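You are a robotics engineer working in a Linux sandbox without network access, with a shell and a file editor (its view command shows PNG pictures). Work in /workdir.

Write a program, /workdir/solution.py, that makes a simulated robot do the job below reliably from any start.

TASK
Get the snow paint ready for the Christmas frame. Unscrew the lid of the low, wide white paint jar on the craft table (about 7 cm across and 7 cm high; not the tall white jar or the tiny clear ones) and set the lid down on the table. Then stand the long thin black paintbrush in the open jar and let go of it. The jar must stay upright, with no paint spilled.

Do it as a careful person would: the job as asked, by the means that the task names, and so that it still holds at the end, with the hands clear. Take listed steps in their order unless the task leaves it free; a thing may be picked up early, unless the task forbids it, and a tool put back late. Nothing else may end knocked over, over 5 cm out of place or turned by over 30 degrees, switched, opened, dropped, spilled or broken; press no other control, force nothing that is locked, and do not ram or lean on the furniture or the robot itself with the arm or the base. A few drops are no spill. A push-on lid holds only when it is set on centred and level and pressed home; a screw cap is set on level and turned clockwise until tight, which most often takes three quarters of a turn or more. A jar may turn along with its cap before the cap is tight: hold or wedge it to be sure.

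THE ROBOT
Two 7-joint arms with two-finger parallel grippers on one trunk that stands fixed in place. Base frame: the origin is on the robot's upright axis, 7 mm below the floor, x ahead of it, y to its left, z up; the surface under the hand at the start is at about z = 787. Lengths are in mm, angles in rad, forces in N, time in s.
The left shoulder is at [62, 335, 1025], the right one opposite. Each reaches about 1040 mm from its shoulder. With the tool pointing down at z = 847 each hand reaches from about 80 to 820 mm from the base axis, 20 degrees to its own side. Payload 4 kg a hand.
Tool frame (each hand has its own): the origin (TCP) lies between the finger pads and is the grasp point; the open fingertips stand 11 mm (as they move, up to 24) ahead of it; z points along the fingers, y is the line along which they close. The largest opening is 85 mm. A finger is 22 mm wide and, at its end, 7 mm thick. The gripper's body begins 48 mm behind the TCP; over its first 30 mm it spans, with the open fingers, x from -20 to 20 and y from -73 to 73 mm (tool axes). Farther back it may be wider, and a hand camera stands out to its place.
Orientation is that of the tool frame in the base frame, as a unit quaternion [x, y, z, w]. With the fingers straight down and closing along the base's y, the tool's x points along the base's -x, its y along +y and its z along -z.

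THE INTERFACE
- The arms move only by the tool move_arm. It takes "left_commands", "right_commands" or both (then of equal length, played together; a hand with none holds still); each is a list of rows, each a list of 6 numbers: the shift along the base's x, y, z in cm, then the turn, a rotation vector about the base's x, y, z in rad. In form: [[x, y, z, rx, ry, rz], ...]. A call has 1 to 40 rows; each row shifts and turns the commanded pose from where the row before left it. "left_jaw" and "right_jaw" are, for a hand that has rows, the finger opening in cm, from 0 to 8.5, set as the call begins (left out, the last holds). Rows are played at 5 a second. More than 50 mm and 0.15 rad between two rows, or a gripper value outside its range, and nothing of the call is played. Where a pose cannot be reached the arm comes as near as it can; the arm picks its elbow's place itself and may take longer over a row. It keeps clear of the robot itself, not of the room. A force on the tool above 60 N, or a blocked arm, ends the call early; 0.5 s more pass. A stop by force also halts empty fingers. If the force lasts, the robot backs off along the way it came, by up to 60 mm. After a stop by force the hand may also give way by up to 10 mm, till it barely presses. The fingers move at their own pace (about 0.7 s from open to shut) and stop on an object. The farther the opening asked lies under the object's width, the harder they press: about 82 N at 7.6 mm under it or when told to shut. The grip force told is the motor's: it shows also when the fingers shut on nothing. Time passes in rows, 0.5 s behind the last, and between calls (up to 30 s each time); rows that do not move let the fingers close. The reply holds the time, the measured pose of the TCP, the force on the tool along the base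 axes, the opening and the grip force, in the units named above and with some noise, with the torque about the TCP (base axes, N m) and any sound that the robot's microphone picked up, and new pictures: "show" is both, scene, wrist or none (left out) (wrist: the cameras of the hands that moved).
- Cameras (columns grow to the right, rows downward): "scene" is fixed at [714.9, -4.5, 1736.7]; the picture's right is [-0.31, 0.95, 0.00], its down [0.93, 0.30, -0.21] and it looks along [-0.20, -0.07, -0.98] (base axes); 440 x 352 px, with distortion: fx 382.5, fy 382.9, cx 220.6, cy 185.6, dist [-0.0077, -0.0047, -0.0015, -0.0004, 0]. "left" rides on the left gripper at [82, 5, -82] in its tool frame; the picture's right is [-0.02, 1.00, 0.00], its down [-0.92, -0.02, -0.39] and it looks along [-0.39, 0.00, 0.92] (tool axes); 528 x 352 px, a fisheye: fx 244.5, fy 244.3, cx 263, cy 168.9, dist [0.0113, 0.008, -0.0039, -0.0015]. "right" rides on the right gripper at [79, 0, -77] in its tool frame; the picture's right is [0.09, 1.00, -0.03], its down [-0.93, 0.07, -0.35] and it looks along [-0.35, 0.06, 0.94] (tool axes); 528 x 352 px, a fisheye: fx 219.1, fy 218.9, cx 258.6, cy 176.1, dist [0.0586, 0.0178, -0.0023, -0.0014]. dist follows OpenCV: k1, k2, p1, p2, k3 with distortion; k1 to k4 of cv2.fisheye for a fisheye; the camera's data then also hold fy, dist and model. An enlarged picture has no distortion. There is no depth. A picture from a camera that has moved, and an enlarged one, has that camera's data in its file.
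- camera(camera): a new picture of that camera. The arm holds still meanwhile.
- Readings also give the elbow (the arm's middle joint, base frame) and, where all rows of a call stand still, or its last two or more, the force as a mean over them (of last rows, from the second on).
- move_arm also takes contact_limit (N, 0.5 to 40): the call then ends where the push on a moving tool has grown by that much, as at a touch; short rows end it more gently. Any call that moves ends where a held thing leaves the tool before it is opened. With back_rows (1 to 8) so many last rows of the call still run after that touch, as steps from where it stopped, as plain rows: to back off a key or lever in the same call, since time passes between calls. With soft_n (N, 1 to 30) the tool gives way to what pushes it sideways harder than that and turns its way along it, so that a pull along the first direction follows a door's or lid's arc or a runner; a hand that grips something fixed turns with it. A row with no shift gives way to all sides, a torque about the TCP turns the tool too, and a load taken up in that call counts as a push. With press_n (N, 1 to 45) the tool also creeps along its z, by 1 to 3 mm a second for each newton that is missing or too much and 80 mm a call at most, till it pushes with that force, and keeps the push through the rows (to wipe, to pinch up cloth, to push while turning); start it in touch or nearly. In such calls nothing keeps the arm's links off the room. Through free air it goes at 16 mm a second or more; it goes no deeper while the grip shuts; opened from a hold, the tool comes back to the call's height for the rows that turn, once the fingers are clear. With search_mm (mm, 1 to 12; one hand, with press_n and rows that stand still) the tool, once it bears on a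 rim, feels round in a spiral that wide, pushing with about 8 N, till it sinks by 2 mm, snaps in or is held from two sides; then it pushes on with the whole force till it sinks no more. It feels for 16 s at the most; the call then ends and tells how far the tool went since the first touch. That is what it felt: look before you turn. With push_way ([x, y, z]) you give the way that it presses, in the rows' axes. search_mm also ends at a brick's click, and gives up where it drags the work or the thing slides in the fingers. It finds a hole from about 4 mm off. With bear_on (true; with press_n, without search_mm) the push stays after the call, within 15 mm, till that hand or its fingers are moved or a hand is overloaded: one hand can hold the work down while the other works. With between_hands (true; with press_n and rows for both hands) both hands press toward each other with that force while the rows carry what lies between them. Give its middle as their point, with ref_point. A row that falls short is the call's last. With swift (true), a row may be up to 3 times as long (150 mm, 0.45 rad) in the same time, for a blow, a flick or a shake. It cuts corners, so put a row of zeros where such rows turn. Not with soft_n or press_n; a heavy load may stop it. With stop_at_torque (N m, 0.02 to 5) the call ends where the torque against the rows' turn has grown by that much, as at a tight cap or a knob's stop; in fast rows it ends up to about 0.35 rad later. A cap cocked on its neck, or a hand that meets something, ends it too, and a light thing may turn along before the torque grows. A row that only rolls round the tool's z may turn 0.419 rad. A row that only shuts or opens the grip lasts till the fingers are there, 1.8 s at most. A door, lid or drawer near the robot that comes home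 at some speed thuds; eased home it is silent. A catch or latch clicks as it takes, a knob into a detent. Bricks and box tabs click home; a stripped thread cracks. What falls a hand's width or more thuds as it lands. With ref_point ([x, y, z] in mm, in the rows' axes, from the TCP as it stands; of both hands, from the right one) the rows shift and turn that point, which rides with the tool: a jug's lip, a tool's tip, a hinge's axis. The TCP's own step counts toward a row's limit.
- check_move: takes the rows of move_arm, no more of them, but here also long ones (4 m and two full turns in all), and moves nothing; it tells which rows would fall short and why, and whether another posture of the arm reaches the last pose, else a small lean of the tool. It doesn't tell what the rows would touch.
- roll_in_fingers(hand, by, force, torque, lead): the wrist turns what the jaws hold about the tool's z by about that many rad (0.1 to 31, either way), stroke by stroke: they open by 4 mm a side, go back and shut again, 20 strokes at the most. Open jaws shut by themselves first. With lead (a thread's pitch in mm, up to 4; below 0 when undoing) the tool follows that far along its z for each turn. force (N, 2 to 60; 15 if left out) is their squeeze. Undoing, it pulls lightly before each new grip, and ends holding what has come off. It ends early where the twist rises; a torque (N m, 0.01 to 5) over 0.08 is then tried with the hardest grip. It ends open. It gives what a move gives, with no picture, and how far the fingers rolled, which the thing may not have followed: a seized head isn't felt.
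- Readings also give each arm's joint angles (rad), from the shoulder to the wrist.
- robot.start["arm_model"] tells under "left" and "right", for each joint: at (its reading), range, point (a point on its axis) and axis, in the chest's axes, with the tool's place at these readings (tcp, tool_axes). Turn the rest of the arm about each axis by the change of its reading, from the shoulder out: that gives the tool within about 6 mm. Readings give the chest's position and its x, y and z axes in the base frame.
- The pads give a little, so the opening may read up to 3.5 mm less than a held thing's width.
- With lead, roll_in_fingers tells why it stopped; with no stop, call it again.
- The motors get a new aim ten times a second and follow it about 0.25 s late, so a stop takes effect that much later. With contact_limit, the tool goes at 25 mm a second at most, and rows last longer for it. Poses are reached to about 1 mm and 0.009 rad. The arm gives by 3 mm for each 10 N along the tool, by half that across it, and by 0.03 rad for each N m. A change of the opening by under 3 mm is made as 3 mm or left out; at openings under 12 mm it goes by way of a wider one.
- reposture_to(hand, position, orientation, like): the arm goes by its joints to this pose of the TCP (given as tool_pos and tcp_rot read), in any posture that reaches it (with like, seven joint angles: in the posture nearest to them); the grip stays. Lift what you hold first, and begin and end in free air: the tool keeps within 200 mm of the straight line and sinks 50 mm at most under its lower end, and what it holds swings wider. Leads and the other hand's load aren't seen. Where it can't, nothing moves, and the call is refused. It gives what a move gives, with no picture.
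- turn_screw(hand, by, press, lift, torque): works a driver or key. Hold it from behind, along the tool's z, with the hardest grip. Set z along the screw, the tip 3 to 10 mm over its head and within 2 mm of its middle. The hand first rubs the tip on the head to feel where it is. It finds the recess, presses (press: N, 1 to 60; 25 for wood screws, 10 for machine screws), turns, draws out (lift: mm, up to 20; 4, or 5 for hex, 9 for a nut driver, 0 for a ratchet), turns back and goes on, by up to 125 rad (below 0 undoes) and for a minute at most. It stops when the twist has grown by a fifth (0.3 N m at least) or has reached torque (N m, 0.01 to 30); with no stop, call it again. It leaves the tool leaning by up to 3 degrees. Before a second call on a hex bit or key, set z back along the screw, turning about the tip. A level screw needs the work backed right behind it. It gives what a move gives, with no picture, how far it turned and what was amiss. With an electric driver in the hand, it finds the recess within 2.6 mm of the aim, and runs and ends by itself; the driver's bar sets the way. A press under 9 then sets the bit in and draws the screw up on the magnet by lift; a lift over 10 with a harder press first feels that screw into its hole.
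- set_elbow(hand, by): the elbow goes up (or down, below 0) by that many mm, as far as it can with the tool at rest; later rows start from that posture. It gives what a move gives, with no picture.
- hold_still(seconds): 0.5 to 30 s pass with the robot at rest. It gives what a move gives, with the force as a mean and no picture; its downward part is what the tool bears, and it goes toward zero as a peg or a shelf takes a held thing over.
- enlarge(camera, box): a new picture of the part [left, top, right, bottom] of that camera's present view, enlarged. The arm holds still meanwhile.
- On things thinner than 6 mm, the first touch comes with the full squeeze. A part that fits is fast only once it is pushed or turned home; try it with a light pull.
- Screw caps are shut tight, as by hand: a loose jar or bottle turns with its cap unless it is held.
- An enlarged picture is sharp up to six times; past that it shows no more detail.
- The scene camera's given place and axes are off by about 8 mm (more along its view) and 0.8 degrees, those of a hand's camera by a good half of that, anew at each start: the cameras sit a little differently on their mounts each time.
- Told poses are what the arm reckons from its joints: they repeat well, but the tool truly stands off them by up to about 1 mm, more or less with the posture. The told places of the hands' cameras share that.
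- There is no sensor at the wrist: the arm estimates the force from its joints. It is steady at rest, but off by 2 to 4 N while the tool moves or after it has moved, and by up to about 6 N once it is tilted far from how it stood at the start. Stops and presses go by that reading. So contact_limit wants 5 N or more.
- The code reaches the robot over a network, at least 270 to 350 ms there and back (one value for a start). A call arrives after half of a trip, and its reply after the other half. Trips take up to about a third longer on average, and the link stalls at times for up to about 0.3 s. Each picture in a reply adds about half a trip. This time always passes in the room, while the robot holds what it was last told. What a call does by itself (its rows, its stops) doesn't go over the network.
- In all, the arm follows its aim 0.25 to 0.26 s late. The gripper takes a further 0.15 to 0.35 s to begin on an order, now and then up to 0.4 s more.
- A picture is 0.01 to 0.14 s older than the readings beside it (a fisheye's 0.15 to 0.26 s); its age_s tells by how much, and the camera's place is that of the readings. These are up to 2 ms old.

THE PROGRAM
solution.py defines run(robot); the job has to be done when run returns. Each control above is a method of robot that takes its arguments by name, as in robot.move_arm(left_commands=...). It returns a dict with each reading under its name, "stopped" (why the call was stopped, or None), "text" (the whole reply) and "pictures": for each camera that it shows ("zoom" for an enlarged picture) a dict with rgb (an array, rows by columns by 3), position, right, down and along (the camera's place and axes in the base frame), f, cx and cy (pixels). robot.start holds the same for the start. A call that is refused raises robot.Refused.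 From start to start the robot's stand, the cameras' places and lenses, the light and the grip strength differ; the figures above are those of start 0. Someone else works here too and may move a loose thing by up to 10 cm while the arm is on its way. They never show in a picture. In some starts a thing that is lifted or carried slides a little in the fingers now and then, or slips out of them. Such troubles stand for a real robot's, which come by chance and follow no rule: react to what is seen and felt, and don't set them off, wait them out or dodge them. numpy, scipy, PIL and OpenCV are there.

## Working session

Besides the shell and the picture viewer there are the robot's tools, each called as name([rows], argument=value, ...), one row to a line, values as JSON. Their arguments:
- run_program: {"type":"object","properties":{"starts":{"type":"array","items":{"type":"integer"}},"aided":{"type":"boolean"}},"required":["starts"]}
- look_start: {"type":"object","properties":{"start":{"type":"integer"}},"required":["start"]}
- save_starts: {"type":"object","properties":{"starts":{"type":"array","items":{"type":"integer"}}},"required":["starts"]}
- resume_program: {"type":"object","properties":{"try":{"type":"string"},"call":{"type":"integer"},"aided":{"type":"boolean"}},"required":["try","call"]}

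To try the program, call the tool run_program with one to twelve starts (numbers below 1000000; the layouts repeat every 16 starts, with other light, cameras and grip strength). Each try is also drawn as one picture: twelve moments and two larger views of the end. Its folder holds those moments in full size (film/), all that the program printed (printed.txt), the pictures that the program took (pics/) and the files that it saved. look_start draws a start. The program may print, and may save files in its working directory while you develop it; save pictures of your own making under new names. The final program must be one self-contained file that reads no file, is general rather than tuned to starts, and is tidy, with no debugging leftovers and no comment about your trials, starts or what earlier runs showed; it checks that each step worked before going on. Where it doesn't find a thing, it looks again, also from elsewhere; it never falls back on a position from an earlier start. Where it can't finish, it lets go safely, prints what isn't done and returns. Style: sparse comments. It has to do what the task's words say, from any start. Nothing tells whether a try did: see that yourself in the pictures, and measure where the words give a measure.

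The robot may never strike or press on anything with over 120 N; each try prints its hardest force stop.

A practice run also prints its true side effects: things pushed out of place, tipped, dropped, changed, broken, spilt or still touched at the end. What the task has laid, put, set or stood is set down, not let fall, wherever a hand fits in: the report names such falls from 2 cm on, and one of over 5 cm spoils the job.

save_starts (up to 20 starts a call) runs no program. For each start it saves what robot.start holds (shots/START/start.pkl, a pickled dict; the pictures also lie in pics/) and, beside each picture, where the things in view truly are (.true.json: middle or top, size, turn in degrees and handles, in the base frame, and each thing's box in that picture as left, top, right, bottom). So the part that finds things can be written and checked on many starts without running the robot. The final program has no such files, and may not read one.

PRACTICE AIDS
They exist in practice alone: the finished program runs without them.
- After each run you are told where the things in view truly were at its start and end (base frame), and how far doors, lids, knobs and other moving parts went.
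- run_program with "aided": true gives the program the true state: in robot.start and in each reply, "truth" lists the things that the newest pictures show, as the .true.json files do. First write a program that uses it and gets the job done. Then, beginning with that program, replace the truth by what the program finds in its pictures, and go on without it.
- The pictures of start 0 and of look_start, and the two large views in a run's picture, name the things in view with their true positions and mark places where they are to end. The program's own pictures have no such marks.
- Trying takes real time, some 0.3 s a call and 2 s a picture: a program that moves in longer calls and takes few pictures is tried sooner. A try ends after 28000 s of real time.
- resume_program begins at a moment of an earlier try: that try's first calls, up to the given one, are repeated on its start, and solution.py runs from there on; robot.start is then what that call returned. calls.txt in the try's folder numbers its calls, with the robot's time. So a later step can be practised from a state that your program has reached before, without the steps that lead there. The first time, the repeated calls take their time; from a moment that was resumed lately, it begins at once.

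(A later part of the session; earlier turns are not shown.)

run_program(starts=[1,2,3,5,7,8,10,12], aided=true)

```text
start 1: the program ran to its end; ended at 323 s after 235 calls; force stops 0; side effects: none; picture: runs/022_start1/film.png
truly, at the start (base frame, mm): snow paint jar middle [565.0, -51.0, 799.0], turned -100.0 degrees; fine paintbrush middle [749.0, 135.0, 774.0], turned 25.0 degrees; snow paint jar lid middle [565.0, -51.0, 829.0], turned -100.0 degrees; soft dusting brush middle [587.0, -210.0, 776.0], turned -79.0 degrees; flat paintbrush middle [650.0, -226.0, 775.0], turned -88.0 degrees; clear wrapper middle [685.0, 154.0, 776.0], its own corners [[651.0, 157.0, 771.0], [660.0, 133.0, 771.0], [718.0, 158.0, 771.0], [713.0, 173.0, 771.0]], 72% lying open
truly, at the end (base frame, mm): snow paint jar middle [565.0, -51.0, 799.0], turned -100.0 degrees; fine paintbrush middle [749.0, 135.0, 774.0], turned 25.0 degrees; clear wrapper middle [685.0, 154.0, 776.0], its own corners [[651.0, 157.0, 771.0], [660.0, 133.0, 771.0], [718.0, 158.0, 771.0], [713.0, 173.0, 771.0]], 72% lying open; snow paint jar lid middle [508.0, -162.0, 778.0], turned -10.0 degrees; soft dusting brush middle [586.0, -210.0, 776.0], turned -80.0 degrees; fox card middle [599.0, 470.0, 771.0], turned -4.0 degrees; flat paintbrush middle [650.0, -226.0, 775.0], turned -88.0 degrees; paste spatula middle [777.0, 80.0, 778.0], turned -144.0 degrees; frosted paper sprig middle [690.0, 484.0, 771.0], turned 48.0 degrees; Christmas frame middle [800.0, 309.0, 785.0], turned -84.0 degrees; paper deer cutout middle [714.0, 466.0, 771.0], turned 26.0 degrees; small sorting dish middle [709.0, -59.0, 784.0], turned -39.0 degrees; sponge middle [778.0, -340.0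, 787.0]; paper hat cutout middle [659.0, 560.0, 771.0], turned 104.0 degrees; paper leaf middle [738.0, 512.0, 771.0], turned -33.0 degrees; paper baubles cutout middle [711.0, 541.0, 772.0], turned -128.0 degrees
Not done: set the lid down, stand the brush in the jar (the lid doesn't come to lie on the table).

start 2: the program ran to its end; ended at 361 s after 222 calls; force stops 0; side effects: none; picture: runs/022_start2/film.png
truly, at the start (base frame, mm): snow paint jar middle [545.0, -193.0, 803.0], turned -97.0 degrees; fine paintbrush middle [755.0, -8.0, 778.0], turned 17.0 degrees; snow paint jar lid middle [545.0, -193.0, 833.0], turned -97.0 degrees; soft dusting brush middle [543.0, -357.0, 780.0], turned -73.0 degrees; flat paintbrush middle [630.0, -348.0, 779.0], turned -88.0 degrees; clear wrapper middle [693.0, 19.0, 780.0], its own corners [[660.0, 27.0, 775.0], [665.0, 2.0, 775.0], [726.0, 19.0, 775.0], [723.0, 34.0, 775.0]], 72% lying open; small sorting dish middle [754.0, -293.0, 787.0], turned -36.0 degrees; sponge middle [729.0, -427.0, 791.0]; fox card middle [681.0, 330.0, 775.0], turned 117.0 degrees
truly, at the end (base frame, mm): snow paint jar middle [544.0, -193.0, 803.0], turned -97.0 degrees; fine paintbrush middle [513.0, -204.0, 846.0], turned 19.0 degrees; clear wrapper middle [693.0, 19.0, 780.0], its own corners [[660.0, 27.0, 775.0], [665.0, 2.0, 775.0], [726.0, 19.0, 775.0], [723.0, 34.0, 775.0]], 72% lying open; soft dusting brush middle [543.0, -357.0, 780.0], turned -73.0 degrees; flat paintbrush middle [630.0, -348.0, 779.0], turned -88.0 degrees; paste spatula middle [774.0, -67.0, 782.0], turned -152.0 degrees; snow paint jar lid middle [674.0, -213.0, 783.0], turned -134.0 degrees; fox card middle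 [681.0, 330.0, 775.0], turned 117.0 degrees; sponge middle [729.0, -427.0, 791.0]; small sorting dish middle [754.0, -293.0, 787.0], turned -36.0 degrees; Christmas frame middle [828.0, 157.0, 789.0], turned -92.0 degrees; frosted paper sprig middle [742.0, 345.0, 775.0], turned 40.0 degrees; paper deer cutout middle [763.0, 325.0, 776.0], turned 18.0 degrees
Done: the lid lies on the table and the brush stands in the jar.

start 3: the program ran to its end; ended at 409 s after 250 calls; force stops 0; side effects: none; picture: runs/022_start3/film.png
truly, at the start (base frame, mm): snow paint jar middle [601.0, -104.0, 813.0], turned -113.0 degrees; fine paintbrush middle [795.0, 68.0, 788.0], turned 17.0 degrees; snow paint jar lid middle [601.0, -104.0, 843.0], turned -113.0 degrees; soft dusting brush middle [592.0, -293.0, 790.0], turned -49.0 degrees; flat paintbrush middle [679.0, -264.0, 789.0], turned -81.0 degrees; small sorting dish middle [764.0, -190.0, 798.0], turned -111.0 degrees; sponge middle [775.0, -370.0, 801.0]; paste spatula middle [815.0, 9.0, 792.0], turned -152.0 degrees; clear wrapper middle [734.0, 95.0, 790.0], its own corners [[700.0, 102.0, 785.0], [706.0, 77.0, 785.0], [767.0, 95.0, 785.0], [764.0, 110.0, 785.0]], 72% lying open
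truly, at the end (base frame, mm): snow paint jar middle [600.0, -104.0, 813.0], turned -113.0 degrees; fine paintbrush middle [508.0, -153.0, 817.0], turned 27.0 degrees; snow paint jar lid middle [592.0, 59.0, 793.0], turned 5.0 degrees; soft dusting brush middle [592.0, -293.0, 790.0], turned -49.0 degrees; clear wrapper middle [734.0, 95.0, 790.0], its own corners [[700.0, 102.0, 785.0], [706.0, 77.0, 785.0], [767.0, 95.0, 785.0], [764.0, 110.0, 785.0]], 72% lying open; flat paintbrush middle [679.0, -264.0, 789.0], turned -81.0 degrees; paste spatula middle [815.0, 9.0, 792.0], turned -152.0 degrees; fox card middle [699.0, 423.0, 785.0], turned -41.0 degrees; sponge middle [775.0, -370.0, 801.0]; small sorting dish middle [764.0, -190.0, 798.0], turned -111.0 degrees; Christmas frame middle [868.0, 233.0, 799.0], turned -92.0 degrees; frosted paper sprig middle [782.0, 421.0, 785.0], turned 40.0 degrees; paper deer cutout middle [803.0, 400.0, 786.0], turned 18.0 degrees
Not done: stand the brush in the jar (the brush doesn't stay in the fingers or in the jar).

start 5: the program ran to its end; ended at 358 s after 245 calls; force stops 0; side effects: none; picture: runs/022_start5/film.png
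truly, at the start (base frame, mm): snow paint jar middle [577.0, -66.0, 806.0], turned -89.0 degrees; fine paintbrush middle [774.0, 149.0, 781.0], turned 24.0 degrees; snow paint jar lid middle [577.0, -66.0, 836.0], turned -89.0 degrees; soft dusting brush middle [616.0, -233.0, 783.0], turned -75.0 degrees; flat paintbrush middle [683.0, -212.0, 782.0], turned -88.0 degrees; clear wrapper middle [710.0, 169.0, 783.0], its own corners [[676.0, 172.0, 778.0], [684.0, 148.0, 778.0], [742.0, 172.0, 778.0], [738.0, 187.0, 778.0]], 72% lying open
truly, at the end (base frame, mm): snow paint jar middle [577.0, -67.0, 806.0], turned -89.0 degrees; fine paintbrush middle [774.0, 149.0, 781.0], turned 24.0 degrees; snow paint jar lid middle [546.0, -233.0, 786.0], turned 102.0 degrees; clear wrapper middle [710.0, 169.0, 783.0], its own corners [[676.0, 172.0, 778.0], [684.0, 148.0, 778.0], [742.0, 172.0, 778.0], [738.0, 187.0, 778.0]], 72% lying open; soft dusting brush middle [618.0, -233.0, 783.0], turned -81.0 degrees; paste spatula middle [800.0, 92.0, 785.0], turned -146.0 degrees; flat paintbrush middle [683.0, -212.0, 782.0], turned -88.0 degrees; fox card middle [680.0, 496.0, 778.0], turned 172.0 degrees; Christmas frame middle [828.0, 321.0, 792.0], turned -85.0 degrees; sponge middle [784.0, -331.0, 794.0]; frosted paper sprig middle [721.0, 498.0, 778.0], turned 46.0 degrees; paper deer cutout middle [745.0, 480.0, 779.0], turned 24.0 degrees; small sorting dish middle [781.0, -125.0, 790.0], turned -47.0 degrees
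Not done: set the lid down, stand the brush in the jar (the lid doesn't come to lie on the table).

start 7: the program ran to its end; ended at 490 s after 297 calls; force stops 0; side effects: brush on the floor; brush was dropped, not set down; picture: runs/022_start7/film.png
truly, at the start (base frame, mm): snow paint jar middle [574.0, -53.0, 815.0], turned -81.0 degrees; fine paintbrush middle [762.0, 177.0, 790.0], turned 25.0 degrees; snow paint jar lid middle [574.0, -53.0, 845.0], turned -81.0 degrees; soft dusting brush middle [644.0, -252.0, 792.0], turned -89.0 degrees; flat paintbrush middle [675.0, -146.0, 792.0], turned -74.0 degrees; clear wrapper middle [698.0, 196.0, 792.0], its own corners [[664.0, 199.0, 787.0], [672.0, 175.0, 787.0], [730.0, 200.0, 787.0], [726.0, 215.0, 788.0]], 72% lying open; paste spatula middle [790.0, 122.0, 794.0], turned -144.0 degrees; small sorting dish middle [762.0, -24.0, 800.0], turned -129.0 degrees
truly, at the end (base frame, mm): snow paint jar middle [573.0, -53.0, 815.0], turned -82.0 degrees; fine paintbrush middle [-41.0, -430.0, 10.0], turned -156.0 degrees; clear wrapper middle [698.0, 196.0, 792.0], its own corners [[664.0, 199.0, 787.0], [672.0, 175.0, 787.0], [730.0, 200.0, 787.0], [726.0, 215.0, 788.0]], 72% lying open; snow paint jar lid middle [550.0, -167.0, 795.0], turned -28.0 degrees; soft dusting brush middle [644.0, -252.0, 792.0], turned -89.0 degrees; paste spatula middle [790.0, 122.0, 794.0], turned -144.0 degrees; flat paintbrush middle [675.0, -146.0, 792.0], turned -74.0 degrees; Christmas frame middle [812.0, 351.0, 801.0], turned -84.0 degrees; small sorting dish middle [762.0, -24.0, 800.0], turned -129.0 degrees; sponge middle [785.0, -273.0, 803.0]; fox card middle [673.0,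 548.0, 788.0], turned -35.0 degrees; paper deer cutout middle [725.0, 508.0, 788.0], turned 26.0 degrees; frosted paper sprig middle [702.0, 525.0, 787.0], turned 48.0 degrees
Not done: stand the brush in the jar (the brush doesn't go into the jar).

start 8: the program ran to its end; ended at 223 s after 190 calls; force stops 0; side effects: gel jar was pushed out of place; picture: runs/022_start8/film.png
truly, at the start (base frame, mm): snow paint jar middle [640.0, -113.0, 814.0], turned -80.0 degrees; fine paintbrush middle [824.0, 65.0, 788.0], turned 22.0 degrees; snow paint jar lid middle [640.0, -113.0, 843.0], turned -80.0 degrees; soft dusting brush middle [650.0, -295.0, 791.0], turned -101.0 degrees; flat paintbrush middle [742.0, -248.0, 790.0], turned -75.0 degrees
truly, at the end (base frame, mm): snow paint jar middle [478.0, -347.0, 814.0], turned -78.0 degrees; fine paintbrush middle [824.0, 65.0, 788.0], turned 22.0 degrees; snow paint jar lid middle [478.0, -347.0, 847.0], turned -118.0 degrees; clear wrapper middle [761.0, 87.0, 790.0], its own corners [[727.0, 92.0, 785.0], [734.0, 67.0, 785.0], [794.0, 90.0, 785.0], [790.0, 104.0, 786.0]], 72% lying open; soft dusting brush middle [650.0, -295.0, 791.0], turned -101.0 degrees; paste spatula middle [849.0, 8.0, 792.0], turned -147.0 degrees; fox card middle [728.0, 418.0, 786.0], turned -56.0 degrees; flat paintbrush middle [742.0, -248.0, 790.0], turned -75.0 degrees; Christmas frame middle [884.0, 236.0, 800.0], turned -87.0 degrees; frosted paper sprig middle [783.0, 416.0, 785.0], turned 45.0 degrees; paper deer cutout middle [805.0, 397.0, 786.0], turned 23.0 degrees; small sorting dish middle [803.0, -110.0, 798.0], turned -134.0 degrees; paper hat cutout middle [756.0, 493.0, 786.0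], turned 101.0 degrees
Not done: set the lid down, stand the brush in the jar (the lid is not to be seen).

start 10: the program ran to its end; ended at 278 s after 240 calls; force stops 0; side effects: gel jar was pushed out of place; picture: runs/022_start10/film.png
truly, at the start (base frame, mm): snow paint jar middle [660.0, -124.0, 799.0], turned -94.0 degrees; fine paintbrush middle [852.0, 82.0, 773.0], turned 18.0 degrees; snow paint jar lid middle [660.0, -124.0, 829.0], turned -94.0 degrees; soft dusting brush middle [676.0, -314.0, 776.0], turned -71.0 degrees; sponge middle [776.0, -378.0, 786.0]; flat paintbrush middle [771.0, -211.0, 775.0], turned -144.0 degrees
truly, at the end (base frame, mm): snow paint jar middle [460.0, -284.0, 799.0], turned -96.0 degrees; fine paintbrush middle [852.0, 82.0, 773.0], turned 18.0 degrees; snow paint jar lid middle [460.0, -284.0, 833.0], turned -51.0 degrees; clear wrapper middle [790.0, 108.0, 776.0], its own corners [[756.0, 115.0, 770.0], [762.0, 90.0, 770.0], [823.0, 108.0, 770.0], [820.0, 123.0, 771.0]], 72% lying open; soft dusting brush middle [676.0, -314.0, 776.0], turned -71.0 degrees; paste spatula middle [872.0, 23.0, 777.0], turned -151.0 degrees; small sorting dish middle [801.0, -104.0, 783.0], turned -109.0 degrees; sponge middle [776.0, -378.0, 786.0]; flat paintbrush middle [771.0, -211.0, 775.0], turned -144.0 degrees; Christmas frame middle [922.0, 248.0, 785.0], turned -91.0 degrees
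Not done: set the lid down, stand the brush in the jar (the lid is not to be seen).

start 12: the program ran to its end; ended at 313 s after 154 calls; force stops 0; side effects: gel jar tipped; spilled 52 ml or g; gel jar was pushed out of place; something was spilt; picture: runs/022_start12/film.png
truly, at the start (base frame, mm): snow paint jar middle [613.0, -146.0, 800.0], turned -111.0 degrees; fine paintbrush middle [803.0, 17.0, 775.0], turned 18.0 degrees; snow paint jar lid middle [613.0, -146.0, 830.0], turned -111.0 degrees; clear wrapper middle [741.0, 43.0, 777.0], its own corners [[707.0, 50.0, 772.0], [713.0, 25.0, 772.0], [774.0, 44.0, 772.0], [771.0, 58.0, 772.0]], 72% lying open; paste spatula middle [823.0, -42.0, 779.0], turned -151.0 degrees
truly, at the end (base frame, mm): snow paint jar middle [626.0, -94.0, 805.0], turned 164.0 degrees; fine paintbrush middle [629.0, -70.0, 775.0], turned 7.0 degrees; snow paint jar lid middle [650.0, -24.0, 780.0], turned 36.0 degrees; clear wrapper middle [741.0, 43.0, 777.0], its own corners [[707.0, 50.0, 772.0], [713.0, 25.0, 772.0], [774.0, 44.0, 772.0], [771.0, 58.0, 772.0]], 72% lying open; soft dusting brush middle [665.0, -385.0, 777.0], turned -89.0 degrees; paste spatula middle [823.0, -42.0, 779.0], turned -151.0 degrees; flat paintbrush middle [716.0, -286.0, 776.0], turned -55.0 degrees; fox card middle [717.0, 381.0, 773.0], turned -7.0 degrees; small sorting dish middle [722.0, -167.0, 784.0], turned -67.0 degrees; Christmas frame middle [873.0, 183.0, 786.0], turned -91.0 degrees; frosted paper sprig middle [785.0, 370.0, 772.0], turned 41.0 degrees; paper deer cutout middle [807.0, 350.0, 773.0], turned 19.0 degrees; paper hat cutout middle [763.0, 449.0, 773.0], turned 97.0 degrees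; sponge middle [782.0, -478.0, 788.0]; paper leaf middle [838.0, 365.0, 773.0], turned -134.0 degrees
Not done: stand the brush in the jar (the brush is not to be seen).
```

```bash
cd /workdir && wc -l src/*.py && cat src/a_head.py src/e_robot.py
```

```text
  112 src/a_head.py
   98 src/b_calib.py
   79 src/c_round.py
   84 src/d_brush.py
  147 src/e_robot.py
  352 src/f_job.py
  872 total
"""Unscrew the snow paint jar, set its lid down and stand the thin black brush in it."""
import itertools
from contextlib import suppress
from dataclasses import dataclass

import cv2
import numpy as np
from scipy import ndimage
from scipy.optimize import least_squares
from scipy.spatial.transform import Rotation

UP = np.array([0.0, 0.0, 1.0])
EAST, NORTH = np.eye(3)[:2]


def unit(v):
    return v / np.maximum(np.linalg.norm(v, axis=-1, keepdims=True), 1e-9)


def heading(yaw):
    return np.stack([np.cos(yaw), np.sin(yaw), np.zeros_like(yaw)], -1)


def bearing(v):
    return float(np.arctan2(v[1], v[0]))


def wrap(angle):
    return (angle + np.pi) % (2 * np.pi) - np.pi


def gap(a, b):
    return np.linalg.norm(np.asarray(a)[..., :2] - np.asarray(b)[..., :2], axis=-1)


def grid(centre, half_u, half_v, cell, u=EAST, v=NORTH):
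    """Points on a plane: rows run along u, columns along v."""
    a, b = (np.arange(-int(h / cell), int(h / cell) + 1) * cell for h in (half_u, half_v))
    return centre + a[:, None, None] * u + b[None, :, None] * v


def blur(image, sigma):
    return cv2.GaussianBlur(image, (0, 0), sigma) if sigma > 0.3 else image


def warp(image, matrix):
    return cv2.warpAffine(image, matrix, image.shape[1::-1], borderMode=cv2.BORDER_REPLICATE)


def peak_offset(before, at, after):
    return 0.5 * (after - before) / np.maximum(2 * at - before - after, 1e-9)


class View:
    """A picture with its camera; `mount` is that camera's shared pose correction."""

    def __init__(self, picture, camera, mount):
        self.camera, self.mount = camera, mount
        self.rgb = np.asarray(picture["rgb"], np.float32)
        self.size = np.array(self.rgb.shape[1::-1])
        self.told_at = np.array(picture["position"], float)
        self.told_axes = np.array([picture[k] for k in ("right", "down", "along")], float)
        self.focal = np.array([picture["f"], picture.get("fy", picture["f"])], float)
        self.middle = np.array([picture["cx"], picture["cy"]], float)
        self.fisheye = picture.get("model") == "fisheye"
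        self.dist = np.r_[picture.get("dist", []), np.zeros(5)][:5]

    def frame(self, mount=None):
        mount = self.mount if mount is None else mount
        return (self.told_at + mount[:3] @ self.told_axes,
                Rotation.from_rotvec(mount[3:]).as_matrix() @ self.told_axes)

    @property
    def eye(self):
        return self.frame()[0]

    def local(self, points):
        eye, axes = self.frame()
        return (points - eye) @ axes.T

    def project(self, points):
        x, y, z = np.moveaxis(self.local(points), -1, 0)
        k = self.dist
        if self.fisheye:
            r = np.hypot(x, y) + 1e-9
            t = np.minimum(np.arctan2(r, z), 1.4)
            scale = t * np.polyval([k[3], k[2], k[1], k[0], 1], t * t) / r
            x, y, seen = x * scale, y * scale, t < 1.05
        else:
            x, y = x / np.maximum(z, 1), y / np.maximum(z, 1)
            r2 = x * x + y * y
            scale = np.polyval([k[4], k[1], k[0], 1], r2)
            x, y = (x * scale + 2 * k[2] * x * y + k[3] * (r2 + 2 * x * x),
                    y * scale + 2 * k[3] * x * y + k[2] * (r2 + 2 * y * y))
            seen = (z > 1) & (r2 < 4)
        return np.where(seen[..., None], np.stack([x, y], -1) * self.focal + self.middle, -1e4)

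    def sees(self, points):
        uv = self.project(points)
        return ((uv > 3) & (uv < self.size - 4)).all(-1)

    def pixel(self, point):
        """The width of a pixel in mm at that point."""
        return np.linalg.norm(point - self.eye, axis=-1) / self.focal[0]

    def sample(self, points, smooth=0.0):
        """The colours at a 2-D array of points, smoothed over so many mm."""
        uv = self.project(points).astype(np.float32)
        image = blur(self.rgb, smooth / self.pixel(points.mean((0, 1))))
        return cv2.remap(image, uv, None, cv2.INTER_LINEAR, borderMode=cv2.BORDER_REPLICATE)



CAMERAS = "scene", "left", "right"
WRIST, WIDE_OPEN = 310, 85
ARM_SPAN = np.array([245, 708])
PAD_CORNER = np.array([-11, 0, 23.6])
POSTURES = {"left": [0.8, 0.95, 0.6, 2.2, 0.6, -1.5, -0.5], "right": [0.1, 0.7, -0.5, 1.3, 0.4, 1.3, -1.3]}


class Trouble(Exception):
    """A step can't be done."""


def tool_axes(yaw, tilt):
    """Jaws level, fingers tilted from straight down toward the yaw."""
    ahead = heading(yaw)
    x, z = np.cos(tilt) * ahead + np.sin(tilt) * UP, np.sin(tilt) * ahead - np.cos(tilt) * UP
    return np.column_stack([x, np.cross(z, x), z])


def row(rise=0.0, turn=0.0):
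    return [0, 0, rise / 10, 0, 0, turn]


class Hand:
    """One arm and its gripper; `readings` is shared between the hands."""

    def __init__(self, robot, readings, name):
        self.robot, self.readings, self.name = robot, readings, name
        side = 1 if name == "left" else -1
        self.shoulder = np.array([62, 335 * side, 1025])
        self.middle_yaw = -0.5 * side
        self.jaw = WIDE_OPEN
        self.postured = False

    @property
    def position(self):
        return np.array(self.readings[f"{self.name}_tool_pos"], float)

    @property
    def axes(self):
        return Rotation.from_quat(self.readings[f"{self.name}_tcp_rot"]).as_matrix()

    @property
    def attitude(self):
        x, y, z = self.axes.T
        return np.array([self.middle_yaw + wrap(bearing(y) + np.pi / 2 - self.middle_yaw), np.arctan2(x[2], -z[2])])

    @property
    def opening(self):
        return self.readings[f"{self.name}_opening"]

    @property
    def holds(self):
        return self.opening > self.jaw + 2 and self.readings[f"{self.name}_grasp_force"] > 5

    def into_reach(self, position, attitude=(0, 0)):
        """The level shift that makes a pose neither too near for the arm nor too far."""
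        wrist = position - WRIST * tool_axes(*attitude)[:, 2] - self.shoulder
        distance, limits = np.linalg.norm(wrist[:2]), np.sqrt(np.maximum(ARM_SPAN ** 2 - wrist[2] ** 2, 0))
        return (np.clip(distance, *limits) - distance) * heading(bearing(wrist))

    def rows_to(self, position, attitude, step):
        shift, swing = position - self.position, attitude - self.attitude
        roll = Rotation.from_matrix(tool_axes(*self.attitude).T @ self.axes).as_rotvec()
        count = int(max(np.linalg.norm(shift) / step, (np.linalg.norm(swing) + np.linalg.norm(roll)) / 0.13)) + 1
        frames = [Rotation.from_matrix(tool_axes(*attitude - rest * swing)) * Rotation.from_rotvec(rest * roll)
                  for rest in np.linspace(1, 0, count + 1)]
        return [np.r_[shift / count / 10, (b * a.inv()).as_rotvec()].tolist() for a, b in zip(frames, frames[1:])]

    def reaches(self, position, attitude):
        rows = self.rows_to(position, attitude, 50)[:40]
        return "every row is in reach" in self.robot.check_move(**{f"{self.name}_commands": rows})["text"]

    def play(self, rows, jaw=None, **options):
        """Play the rows; False if a touch or a lost grip stopped them."""
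        if jaw is not None:
            self.jaw = float(min(jaw, WIDE_OPEN))
            options[f"{self.name}_jaw"] = self.jaw / 10
        for first in range(0, len(rows), 40):
            self.readings.update(self.robot.move_arm(**{f"{self.name}_commands": rows[first:first + 40]}, **options))
            if self.readings["stopped"]:
                return False
        return True

    def go(self, position, attitude=None, step=35, **options):
        """Move straight to a pose; False if the tool didn't get there."""
        attitude = self.attitude if attitude is None else np.array(attitude)
        return (self.play(self.rows_to(position, attitude, step), **options)
                and np.linalg.norm(self.position - position) < 5 and np.abs(wrap(self.attitude - attitude)).max() < 0.06)

    def travel(self, position, attitude, **options):
        """Like go, through free air; the first time it also gives the arm its working posture."""
        if not self.postured:
            with suppress(self.robot.Refused):
                self.readings.update(self.robot.reposture_to(
                    hand=self.name, position=position.tolist(), like=POSTURES[self.name],
                    orientation=Rotation.from_matrix(tool_axes(*attitude)).as_quat().tolist()))
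                self.postured = True
        return self.go(position, attitude, **options)

    def rise_to(self, height):
        return self.position[2] > height - 5 or self.go(np.r_[self.position[:2], height], step=15)

    def lower_to_touch(self, height):
        self.go(np.r_[self.position[:2], height], step=2, contact_limit=6)

    def set_jaw(self, width):
        self.play([row()], jaw=width)


class Eyes:
    """The cameras, and what they tell of the table."""

    def __init__(self, robot):
        self.robot = robot
        self.mounts = {camera: np.zeros(6) for camera in CAMERAS}
        self.overview = [self.view(robot.start, camera) for camera in CAMERAS]
        self.middle = np.array([600, 0, rough_table_height(self.overview)])
        self.table_points = None

    @property
    def table(self):
        return self.middle[2]

    def view(self, reply, camera):
        pictures = reply["pictures"]
        return View(pictures.get("zoom") or pictures[camera], camera, self.mounts[camera])

    def look(self, camera):
        return self.view(self.robot.camera(camera=camera), camera)

    def look_at(self, camera, point, radius):
        wide = self.look(camera)
        half = radius / wide.pixel(point)
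        if half > 150 or not wide.sees(point):
            return wide
        middle = np.clip(wide.project(point), half, wide.size - half)
        box = np.r_[middle - half, middle + half].astype(int).tolist()
        return self.view(self.robot.enlarge(camera=camera, box=box), camera)

    def measure_table(self, more_views, reaches):
        for reach in reaches:
            points = calibrate(self.overview + more_views, self.mounts, self.middle, reach)
            if len(points) < 20:
                raise Trouble("the cameras don't agree on the table top")
            self.table_points, self.middle[2] = points, points[0, 2]
```

```bash
cd /workdir && cat src/f_job.py
```

```text
GOOD_ROUND, GOOD_BRUSH = 0.72, 0.1
HOVER = 100, 5
HOLD_TILT, WATCH_TILT, BRUSH_LEAN = np.radians([72, 80, 39])
HALF_STROKE, THREAD_PITCH = 0.7, 4.0
BRUSH_GRIP = 94
BRUSH_GRASPS = np.radians([(0, 42), (0, 36), (0, 50), (0, 30), (0, 60), (0, 22), (180, 0), (180, 15)])
LOOKOUTS = ((450, -300, 260), (0.5, 0.6)), ((560, -100, 240), (0.4, 0.7)), ((480, -250, 280), (-0.6, 0.2))


class Job:
    """The left hand holds the jar and later watches; the right one takes the lid and the brush."""

    def __init__(self, robot):
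        readings = dict(robot.start)
        self.left, self.right = Hand(robot, readings, "left"), Hand(robot, readings, "right")
        self.eyes = Eyes(robot)
        self.jar = None

    def looks_around(self):
        """Views from all cameras: from where the hands are, then from elsewhere."""
        yield [self.eyes.look(camera) for camera in CAMERAS]
        for place, attitude in LOOKOUTS:
            self.right.rise_to(self.eyes.table + 200)
            self.right.travel(np.add(place, self.eyes.table * UP), attitude)
            yield [self.eyes.look(camera) for camera in CAMERAS]

    def sight_round(self, shape, guess, cameras):
        views = [self.eyes.look_at(camera, guess.foot + shape[1].mean() * UP, 80) for camera in cameras]
        return fit_round(views, shape, guess, guess.foot[2])

    def search_round(self, shape, regions):
        for views in self.looks_around():
            guesses = [guess for centre, reach in regions for guess in find_round(views, shape, centre, reach)]
            for guess in sorted(guesses, key=lambda fit: -fit.score)[:3]:
                fit = guess if guess.score > 0.85 else self.sight_round(shape, guess, CAMERAS)
                say('search', guess, fit)
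                if fit.score > GOOD_ROUND:
                    return fit
        return None

    def track_jar(self, shape):
        """Look at the jar anew; give how far it is from where it was thought to be."""
        before = Round(np.r_[self.jar.foot[:2], self.eyes.table], self.jar.scale)
        jar = self.sight_round(shape, before, ("left", "right"))
        say('jar', jar)
        if jar.score < GOOD_ROUND:
            jar = self.search_round(shape, [(before.foot, 200)])
        if jar is None:
            raise Trouble("the jar is no longer to be seen")
        self.jar = jar
        return gap(jar.foot, before.foot)

    def above_jar(self, height):
        return self.jar.foot + height * self.jar.scale * UP

    def side_yaw(self, back):
        """The yaw at which the left hand, so far back from the jar, points at it with an uncramped arm."""
        for yaw in bearing(self.jar.foot - self.left.shoulder) - np.arange(0.25, 1.0, 0.01):
            if gap(self.jar.foot - (back + WRIST) * heading(yaw), self.left.shoulder) > 290:
                break
        return yaw

    def stand_yaw(self):
        """The brush comes in across the left camera's line of sight."""
        return self.side_yaw(300) + np.pi / 2

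    def watch_jar(self):
        yaw = self.side_yaw(300)
        self.left.travel(self.above_jar(120) - 300 * heading(yaw), (yaw, WATCH_TILT))

    def find_jar(self):
        self.eyes.measure_table([], (40, 10))
        self.jar = self.search_round(SHUT_JAR, [(self.eyes.middle, 450)])
        if self.jar is None:
            raise Trouble("the jar is not to be seen")

    def stand_by(self):
        yaw, above = self.side_yaw(150), self.above_jar(170)
        self.right.travel(above + self.right.into_reach(above), (yaw, 0))
        self.left.travel(self.above_jar(110) - 150 * heading(yaw), (yaw, HOLD_TILT), jaw=WIDE_OPEN)
        return yaw

    def back_off_left(self, distance):
        self.left.set_jaw(WIDE_OPEN)
        self.left.go(self.left.position - distance * self.left.axes[:, 2], step=20)

    def hold_jar(self):
        self.stand_by()
        views = [self.eyes.look("left"), self.eyes.look("right")]
        self.eyes.measure_table(views, (16, 6))
        say('table', self.eyes.table, len(self.eyes.table_points))
        for _ in range(5):
            self.track_jar(SHUT_JAR)
            yaw = self.stand_by()
            for back, height, options in ((90, 45, {}), (6, 30, {"contact_limit": 10})):
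                target = self.above_jar(height) - back * heading(yaw)
                if not self.left.go(target, (yaw, HOLD_TILT), 20, **options) or self.track_jar(SHUT_JAR) > 4:
                    break
            else:
                self.left.set_jaw(71 * self.jar.scale)
                self.left.set_jaw(58 * self.jar.scale)
                if self.left.holds:
                    return
            self.back_off_left(150 - back)
        raise Trouble("the left hand can't take hold of the jar")

    def bring_jar_in_reach(self):
        shift, start = self.right.into_reach(self.above_jar(100)), self.left.position
        if shift.any():
            self.left.go(start + 12 * UP, step=5)
            self.left.go(start + 12 * UP + shift, step=10)
            self.left.lower_to_touch(start[2] - 1)
            self.jar.foot += shift
            self.track_jar(SHUT_JAR)

    def lid_lifts_off(self):
        """Pull lightly: a lid that is still on the thread takes the other hand along."""
        def apart():
            return self.right.position[2] - self.left.position[2]
        before = apart()
        self.right.play([row(3.5)] * 2 + [row()] * 2)
        say('pull', apart() - before)
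        if apart() - before > 4.5:
            return True
        self.right.play([row(-3.5)] * 2)
        return False

    def unscrew_lid(self):
        self.hold_jar()
        self.bring_jar_in_reach()
        start, width = (self.left.attitude[0] - HALF_STROKE, 0), 64 * self.jar.scale
        self.right.go(self.above_jar(105), start, jaw=width + 15)
        if not self.right.go(self.above_jar(66) + 5 * UP, start, 10, contact_limit=10):
            raise Trouble("the fingers don't get round the lid")
        turn = HALF_STROKE / 5
        for stroke in range(16):
            if stroke == 8:
                self.left.set_jaw(0)
                self.right.go(self.above_jar(66) + 7 * UP, start, 5, contact_limit=10)
            self.right.play([row()] + [row(THREAD_PITCH * turn / (2 * np.pi), turn)] * 10,
                            jaw=width - 9 if stroke < 8 else 0)
            if not (self.right.holds and self.left.holds):
                raise Trouble("a hand has lost its grip on the jar or the lid")
            if stroke >= 3 and self.lid_lifts_off():
                self.right.go(self.above_jar(92), step=5, contact_limit=12)
                return
            self.right.play([row()] + [row(0, -turn)] * 10, jaw=width + 12)
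        raise Trouble("the lid doesn't come off")

    def free_spot(self, need, avoid):
        """A bare place near the right hand with that much room, off the jar and the brush's way to it."""
        points, room = free_room(self.eyes.overview, self.eyes.table_points)
        way, side = heading(self.stand_yaw()), heading(self.stand_yaw() + np.pi / 2)
        lane = [self.jar.foot - back * way + aside * side for back in (0, 90, 180) for aside in (0, 100, 200, 300)]
        for taken in lane + avoid:
            room = np.minimum(room, gap(points, taken) - 20)
        room = np.minimum(room, gap(points, self.jar.foot) - 55)
        strain = np.maximum(np.abs(gap(points, self.right.shoulder) - 490) - 170, 0)
        return points[(10 * (np.maximum(need - room, 0) + strain) + gap(points, self.right.position)).argmin()]

    def lower_onto(self, spot):
        """Carry what the right hand holds over the spot and down until it touches."""
        hand = self.right
        if hand.holds and hand.go(np.r_[spot[:2], hand.position[2]], step=25):
            if hand.go(spot + 36 * UP, step=10, contact_limit=8):
                hand.lower_to_touch(spot[2] + 10)

    def set_lid_down(self):
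        hand, uneven = self.right, []
        self.back_off_left(85)
        self.watch_jar()
        for _ in range(8):
            if not hand.holds:
                self.pick_lid()
            spot = self.free_spot(62, uneven)
            self.lower_onto(spot)
            if not hand.holds:
                continue
            if hand.position[2] > spot[2] + 26 and len(uneven) < 2:
                uneven.append(spot)
                hand.rise_to(spot[2] + 92)
                continue
            hand.set_jaw(hand.opening + 16)
            hand.rise_to(spot[2] + 150)
            lid = self.sight_round(LID_TOP, Round(spot, self.jar.scale), ("right", "scene", "left"))
            say('lid', spot, lid)
            if lid.score > GOOD_ROUND and abs(lid.foot[2] - spot[2]) < 4:
                return
        raise Trouble("the lid doesn't come to lie on the table")

    def pick_lid(self):
        """Take up a lid that has slipped, from the jar's neck or from the table."""
        hand = self.right
        hand.rise_to(self.eyes.table + 170)
        hand.set_jaw(WIDE_OPEN)
        lid = self.search_round(LID_TOP, [(self.above_jar(55), 60), (self.jar.foot, 400)])
        if lid is None:
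            raise Trouble("the lid is not to be seen")
        yaw = wrap(2 * bearing(lid.foot - self.jar.foot)) / 2 if 40 < gap(lid.foot, self.jar.foot) < 130 else 0
        above = np.r_[lid.foot[:2], self.eyes.table + 150]
        hand.go(above + hand.into_reach(above), (yaw, 0))
        lid = max(lid, self.sight_round(LID_TOP, lid, CAMERAS), key=lambda fit: fit.score)
        say('pick lid', lid)
        hand.go(lid.foot + 65 * UP, (yaw, 0), 20, jaw=64 * self.jar.scale + 17)
        hand.go(lid.foot + 20.5 * UP, (yaw, 0), 10, contact_limit=8)
        hand.set_jaw(64 * self.jar.scale - 9)
        hand.rise_to(self.eyes.table + 92)

    def search_brush(self):
        for views in self.looks_around():
            for view in views:
                for guess in brush_candidates(view, self.eyes.middle + 80 * EAST, 400):
                    if guess.score > 0.04:
                        brush = self.sight_brush(view.camera, guess)
                        say('brush', view.camera, guess, brush)
                        if brush.score > 1.5 * GOOD_BRUSH:
                            return brush
        raise Trouble("the brush is not to be seen")

    def sight_brush(self, camera, guess, normal=UP):
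        return fit_brush(self.eyes.look_at(camera, guess.at(BRUSH_LENGTH / 2), 125), guess, normal)

    def pick_pose(self, brush, grasp):
        attitude = grasp + [bearing(brush.way), 0]
        attitude[0] = self.right.middle_yaw + wrap(attitude[0] - self.right.middle_yaw)
        return brush.at(BRUSH_GRIP) - BRUSH_RADIUS * UP - tool_axes(*attitude) @ PAD_CORNER, attitude

    def stand_pose(self, held, back=0.0, lift=0.0):
        """The pose in which the held brush leans on the rim with its tip in the jar's far corner."""
        slant = np.arctan2(held.way[0], held.way[2])
        attitude = self.stand_yaw(), np.sign(slant) * BRUSH_LEAN - slant
        axes = tool_axes(*attitude)
        way = axes @ held.way
        tip = self.above_jar(4.5) + 23 * self.jar.scale * heading(bearing(way))
        return tip - back * way + lift * UP - axes @ held.tip, attitude

    def choose_grasp(self, brush):
        for grasp in BRUSH_GRASPS:
            position, attitude = self.pick_pose(brush, grasp)
            held = brush.seen_from(position, tool_axes(*attitude))
            if not (self.right.into_reach(position, attitude).any() or self.right.into_reach(*self.stand_pose(held)).any()):
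                if self.right.reaches(position, attitude):
                    return grasp
        raise Trouble("the brush lies out of reach")

    def pick_brush(self):
        """Give the brush in the tool's frame, or None if it wasn't caught."""
        hand, brush = self.right, self.search_brush()
        grasp = self.choose_grasp(brush)
        for height in (100, 40):
            position, attitude = self.pick_pose(brush, grasp)
            back = 0.75 * height * np.sin(attitude[1]) * heading(attitude[0])
            hand.travel(position + height * UP - back, attitude, jaw=65)
            brush = self.sight_brush("right", brush)
            say('over brush', brush)
            if brush.score < GOOD_BRUSH or gap(self.pick_pose(brush, grasp)[0], position) > 25:
                return None
        position, attitude = self.pick_pose(brush, grasp)
        hand.go(position + 30 * UP, attitude, 15, jaw=24)
        if hand.go(position + 8 * UP, attitude, 10, contact_limit=8):
            hand.lower_to_touch(position[2] - 7)
        hand.set_jaw(0)
        held = brush.seen_from(hand.position, hand.axes)
        held.tip[1] = held.way[1] = 0
        return held if hand.holds and hand.opening < 12 else None

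    def sight_held(self, held):
        position, axes = self.right.position, self.right.axes
        brush = self.sight_brush("left", Brush(position + axes @ held.tip, unit(axes @ held.way)), axes[:, 1])
        say('held', brush, brush.seen_from(position, axes))
        return brush.seen_from(position, axes) if brush.score > GOOD_BRUSH / 2 else held

    def carry_brush(self, held):
        """Lift the brush and take it past the jar, not over it."""
        hand = self.right
        hand.rise_to(self.eyes.table + 105)
        way = heading(self.stand_yaw())
        beyond = (hand.position - self.stand_pose(held, *HOVER)[0]) @ way
        if hand.holds and beyond > 60 and held.way[0] > 0:
            hand.go(hand.position - (beyond - 30) * way, step=30)

    def dip_brush(self, held):
        """Bring the held brush into the jar; False if it is lost on the way."""
        hand = self.right
        for _ in range(6):
            if hand.holds:
                hand.go(*self.stand_pose(held, *HOVER), step=25)
            if not hand.holds:
                return False
            if self.track_jar(OPEN_JAR) > 10:
                self.watch_jar()
                continue
            held = self.sight_held(held)
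            for back, lift in ((64, 10), (0, 0)):
                position, attitude = self.stand_pose(held, back, lift)
                if not hand.go(position, attitude, 5, contact_limit=6):
                    break
            if not hand.holds or np.linalg.norm(hand.position - self.stand_pose(held)[0]) < 10:
                return True
            hand.go(*self.stand_pose(held, 75, 12), step=10)
        raise Trouble("the brush doesn't go into the jar")

    def brush_stands(self):
        self.track_jar(OPEN_JAR)
        contrast = handle_contrast(self.eyes.look_at("left", self.above_jar(70), 140), self.jar)
        say('stands', contrast)
        return contrast > 0.45

    def stand_brush(self):
        hand = self.right
        for _ in range(12):
            held = self.pick_brush()
            if held:
                self.carry_brush(held)
            dipped = held and self.dip_brush(held)
            if dipped:
                hand.set_jaw(14)
            hand.set_jaw(max(hand.opening + 5, 45 if dipped else 24))
            hand.rise_to(max(hand.position[2] + 70, self.eyes.table + 150))
            if dipped and self.brush_stands():
                return
        raise Trouble("the brush doesn't stay in the fingers or in the jar")

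    def clear_hands(self):
        """Set down what is still held and take both hands away."""
        if self.left.holds:
            self.right.set_jaw(WIDE_OPEN)
            self.right.rise_to(self.eyes.table + 170)
            self.back_off_left(120)
        if self.right.holds:
            self.right.rise_to(self.eyes.table + 190)
            self.lower_onto(self.free_spot(70, []))
            self.right.set_jaw(self.right.opening + 16)
        self.right.rise_to(self.eyes.table + 190)
        place, attitude = LOOKOUTS[0]
        self.right.go(np.add(place, self.eyes.table * UP), (self.right.attitude[0], 0))


def run(robot):
    job = Job(robot)
    steps = [("find the jar", job.find_jar), ("unscrew the lid", job.unscrew_lid),
             ("set the lid down", job.set_lid_down), ("stand the brush in the jar", job.stand_brush)]
    try:
        while steps:
            steps[0][1]()
            steps.pop(0)
        print("Done: the lid lies on the table and the brush stands in the jar.")
    except (Trouble, robot.Refused) as trouble:
        print(f"Not done: {', '.join(name for name, _ in steps)} ({trouble}).")
    with suppress(robot.Refused):
        job.clear_hands()
```

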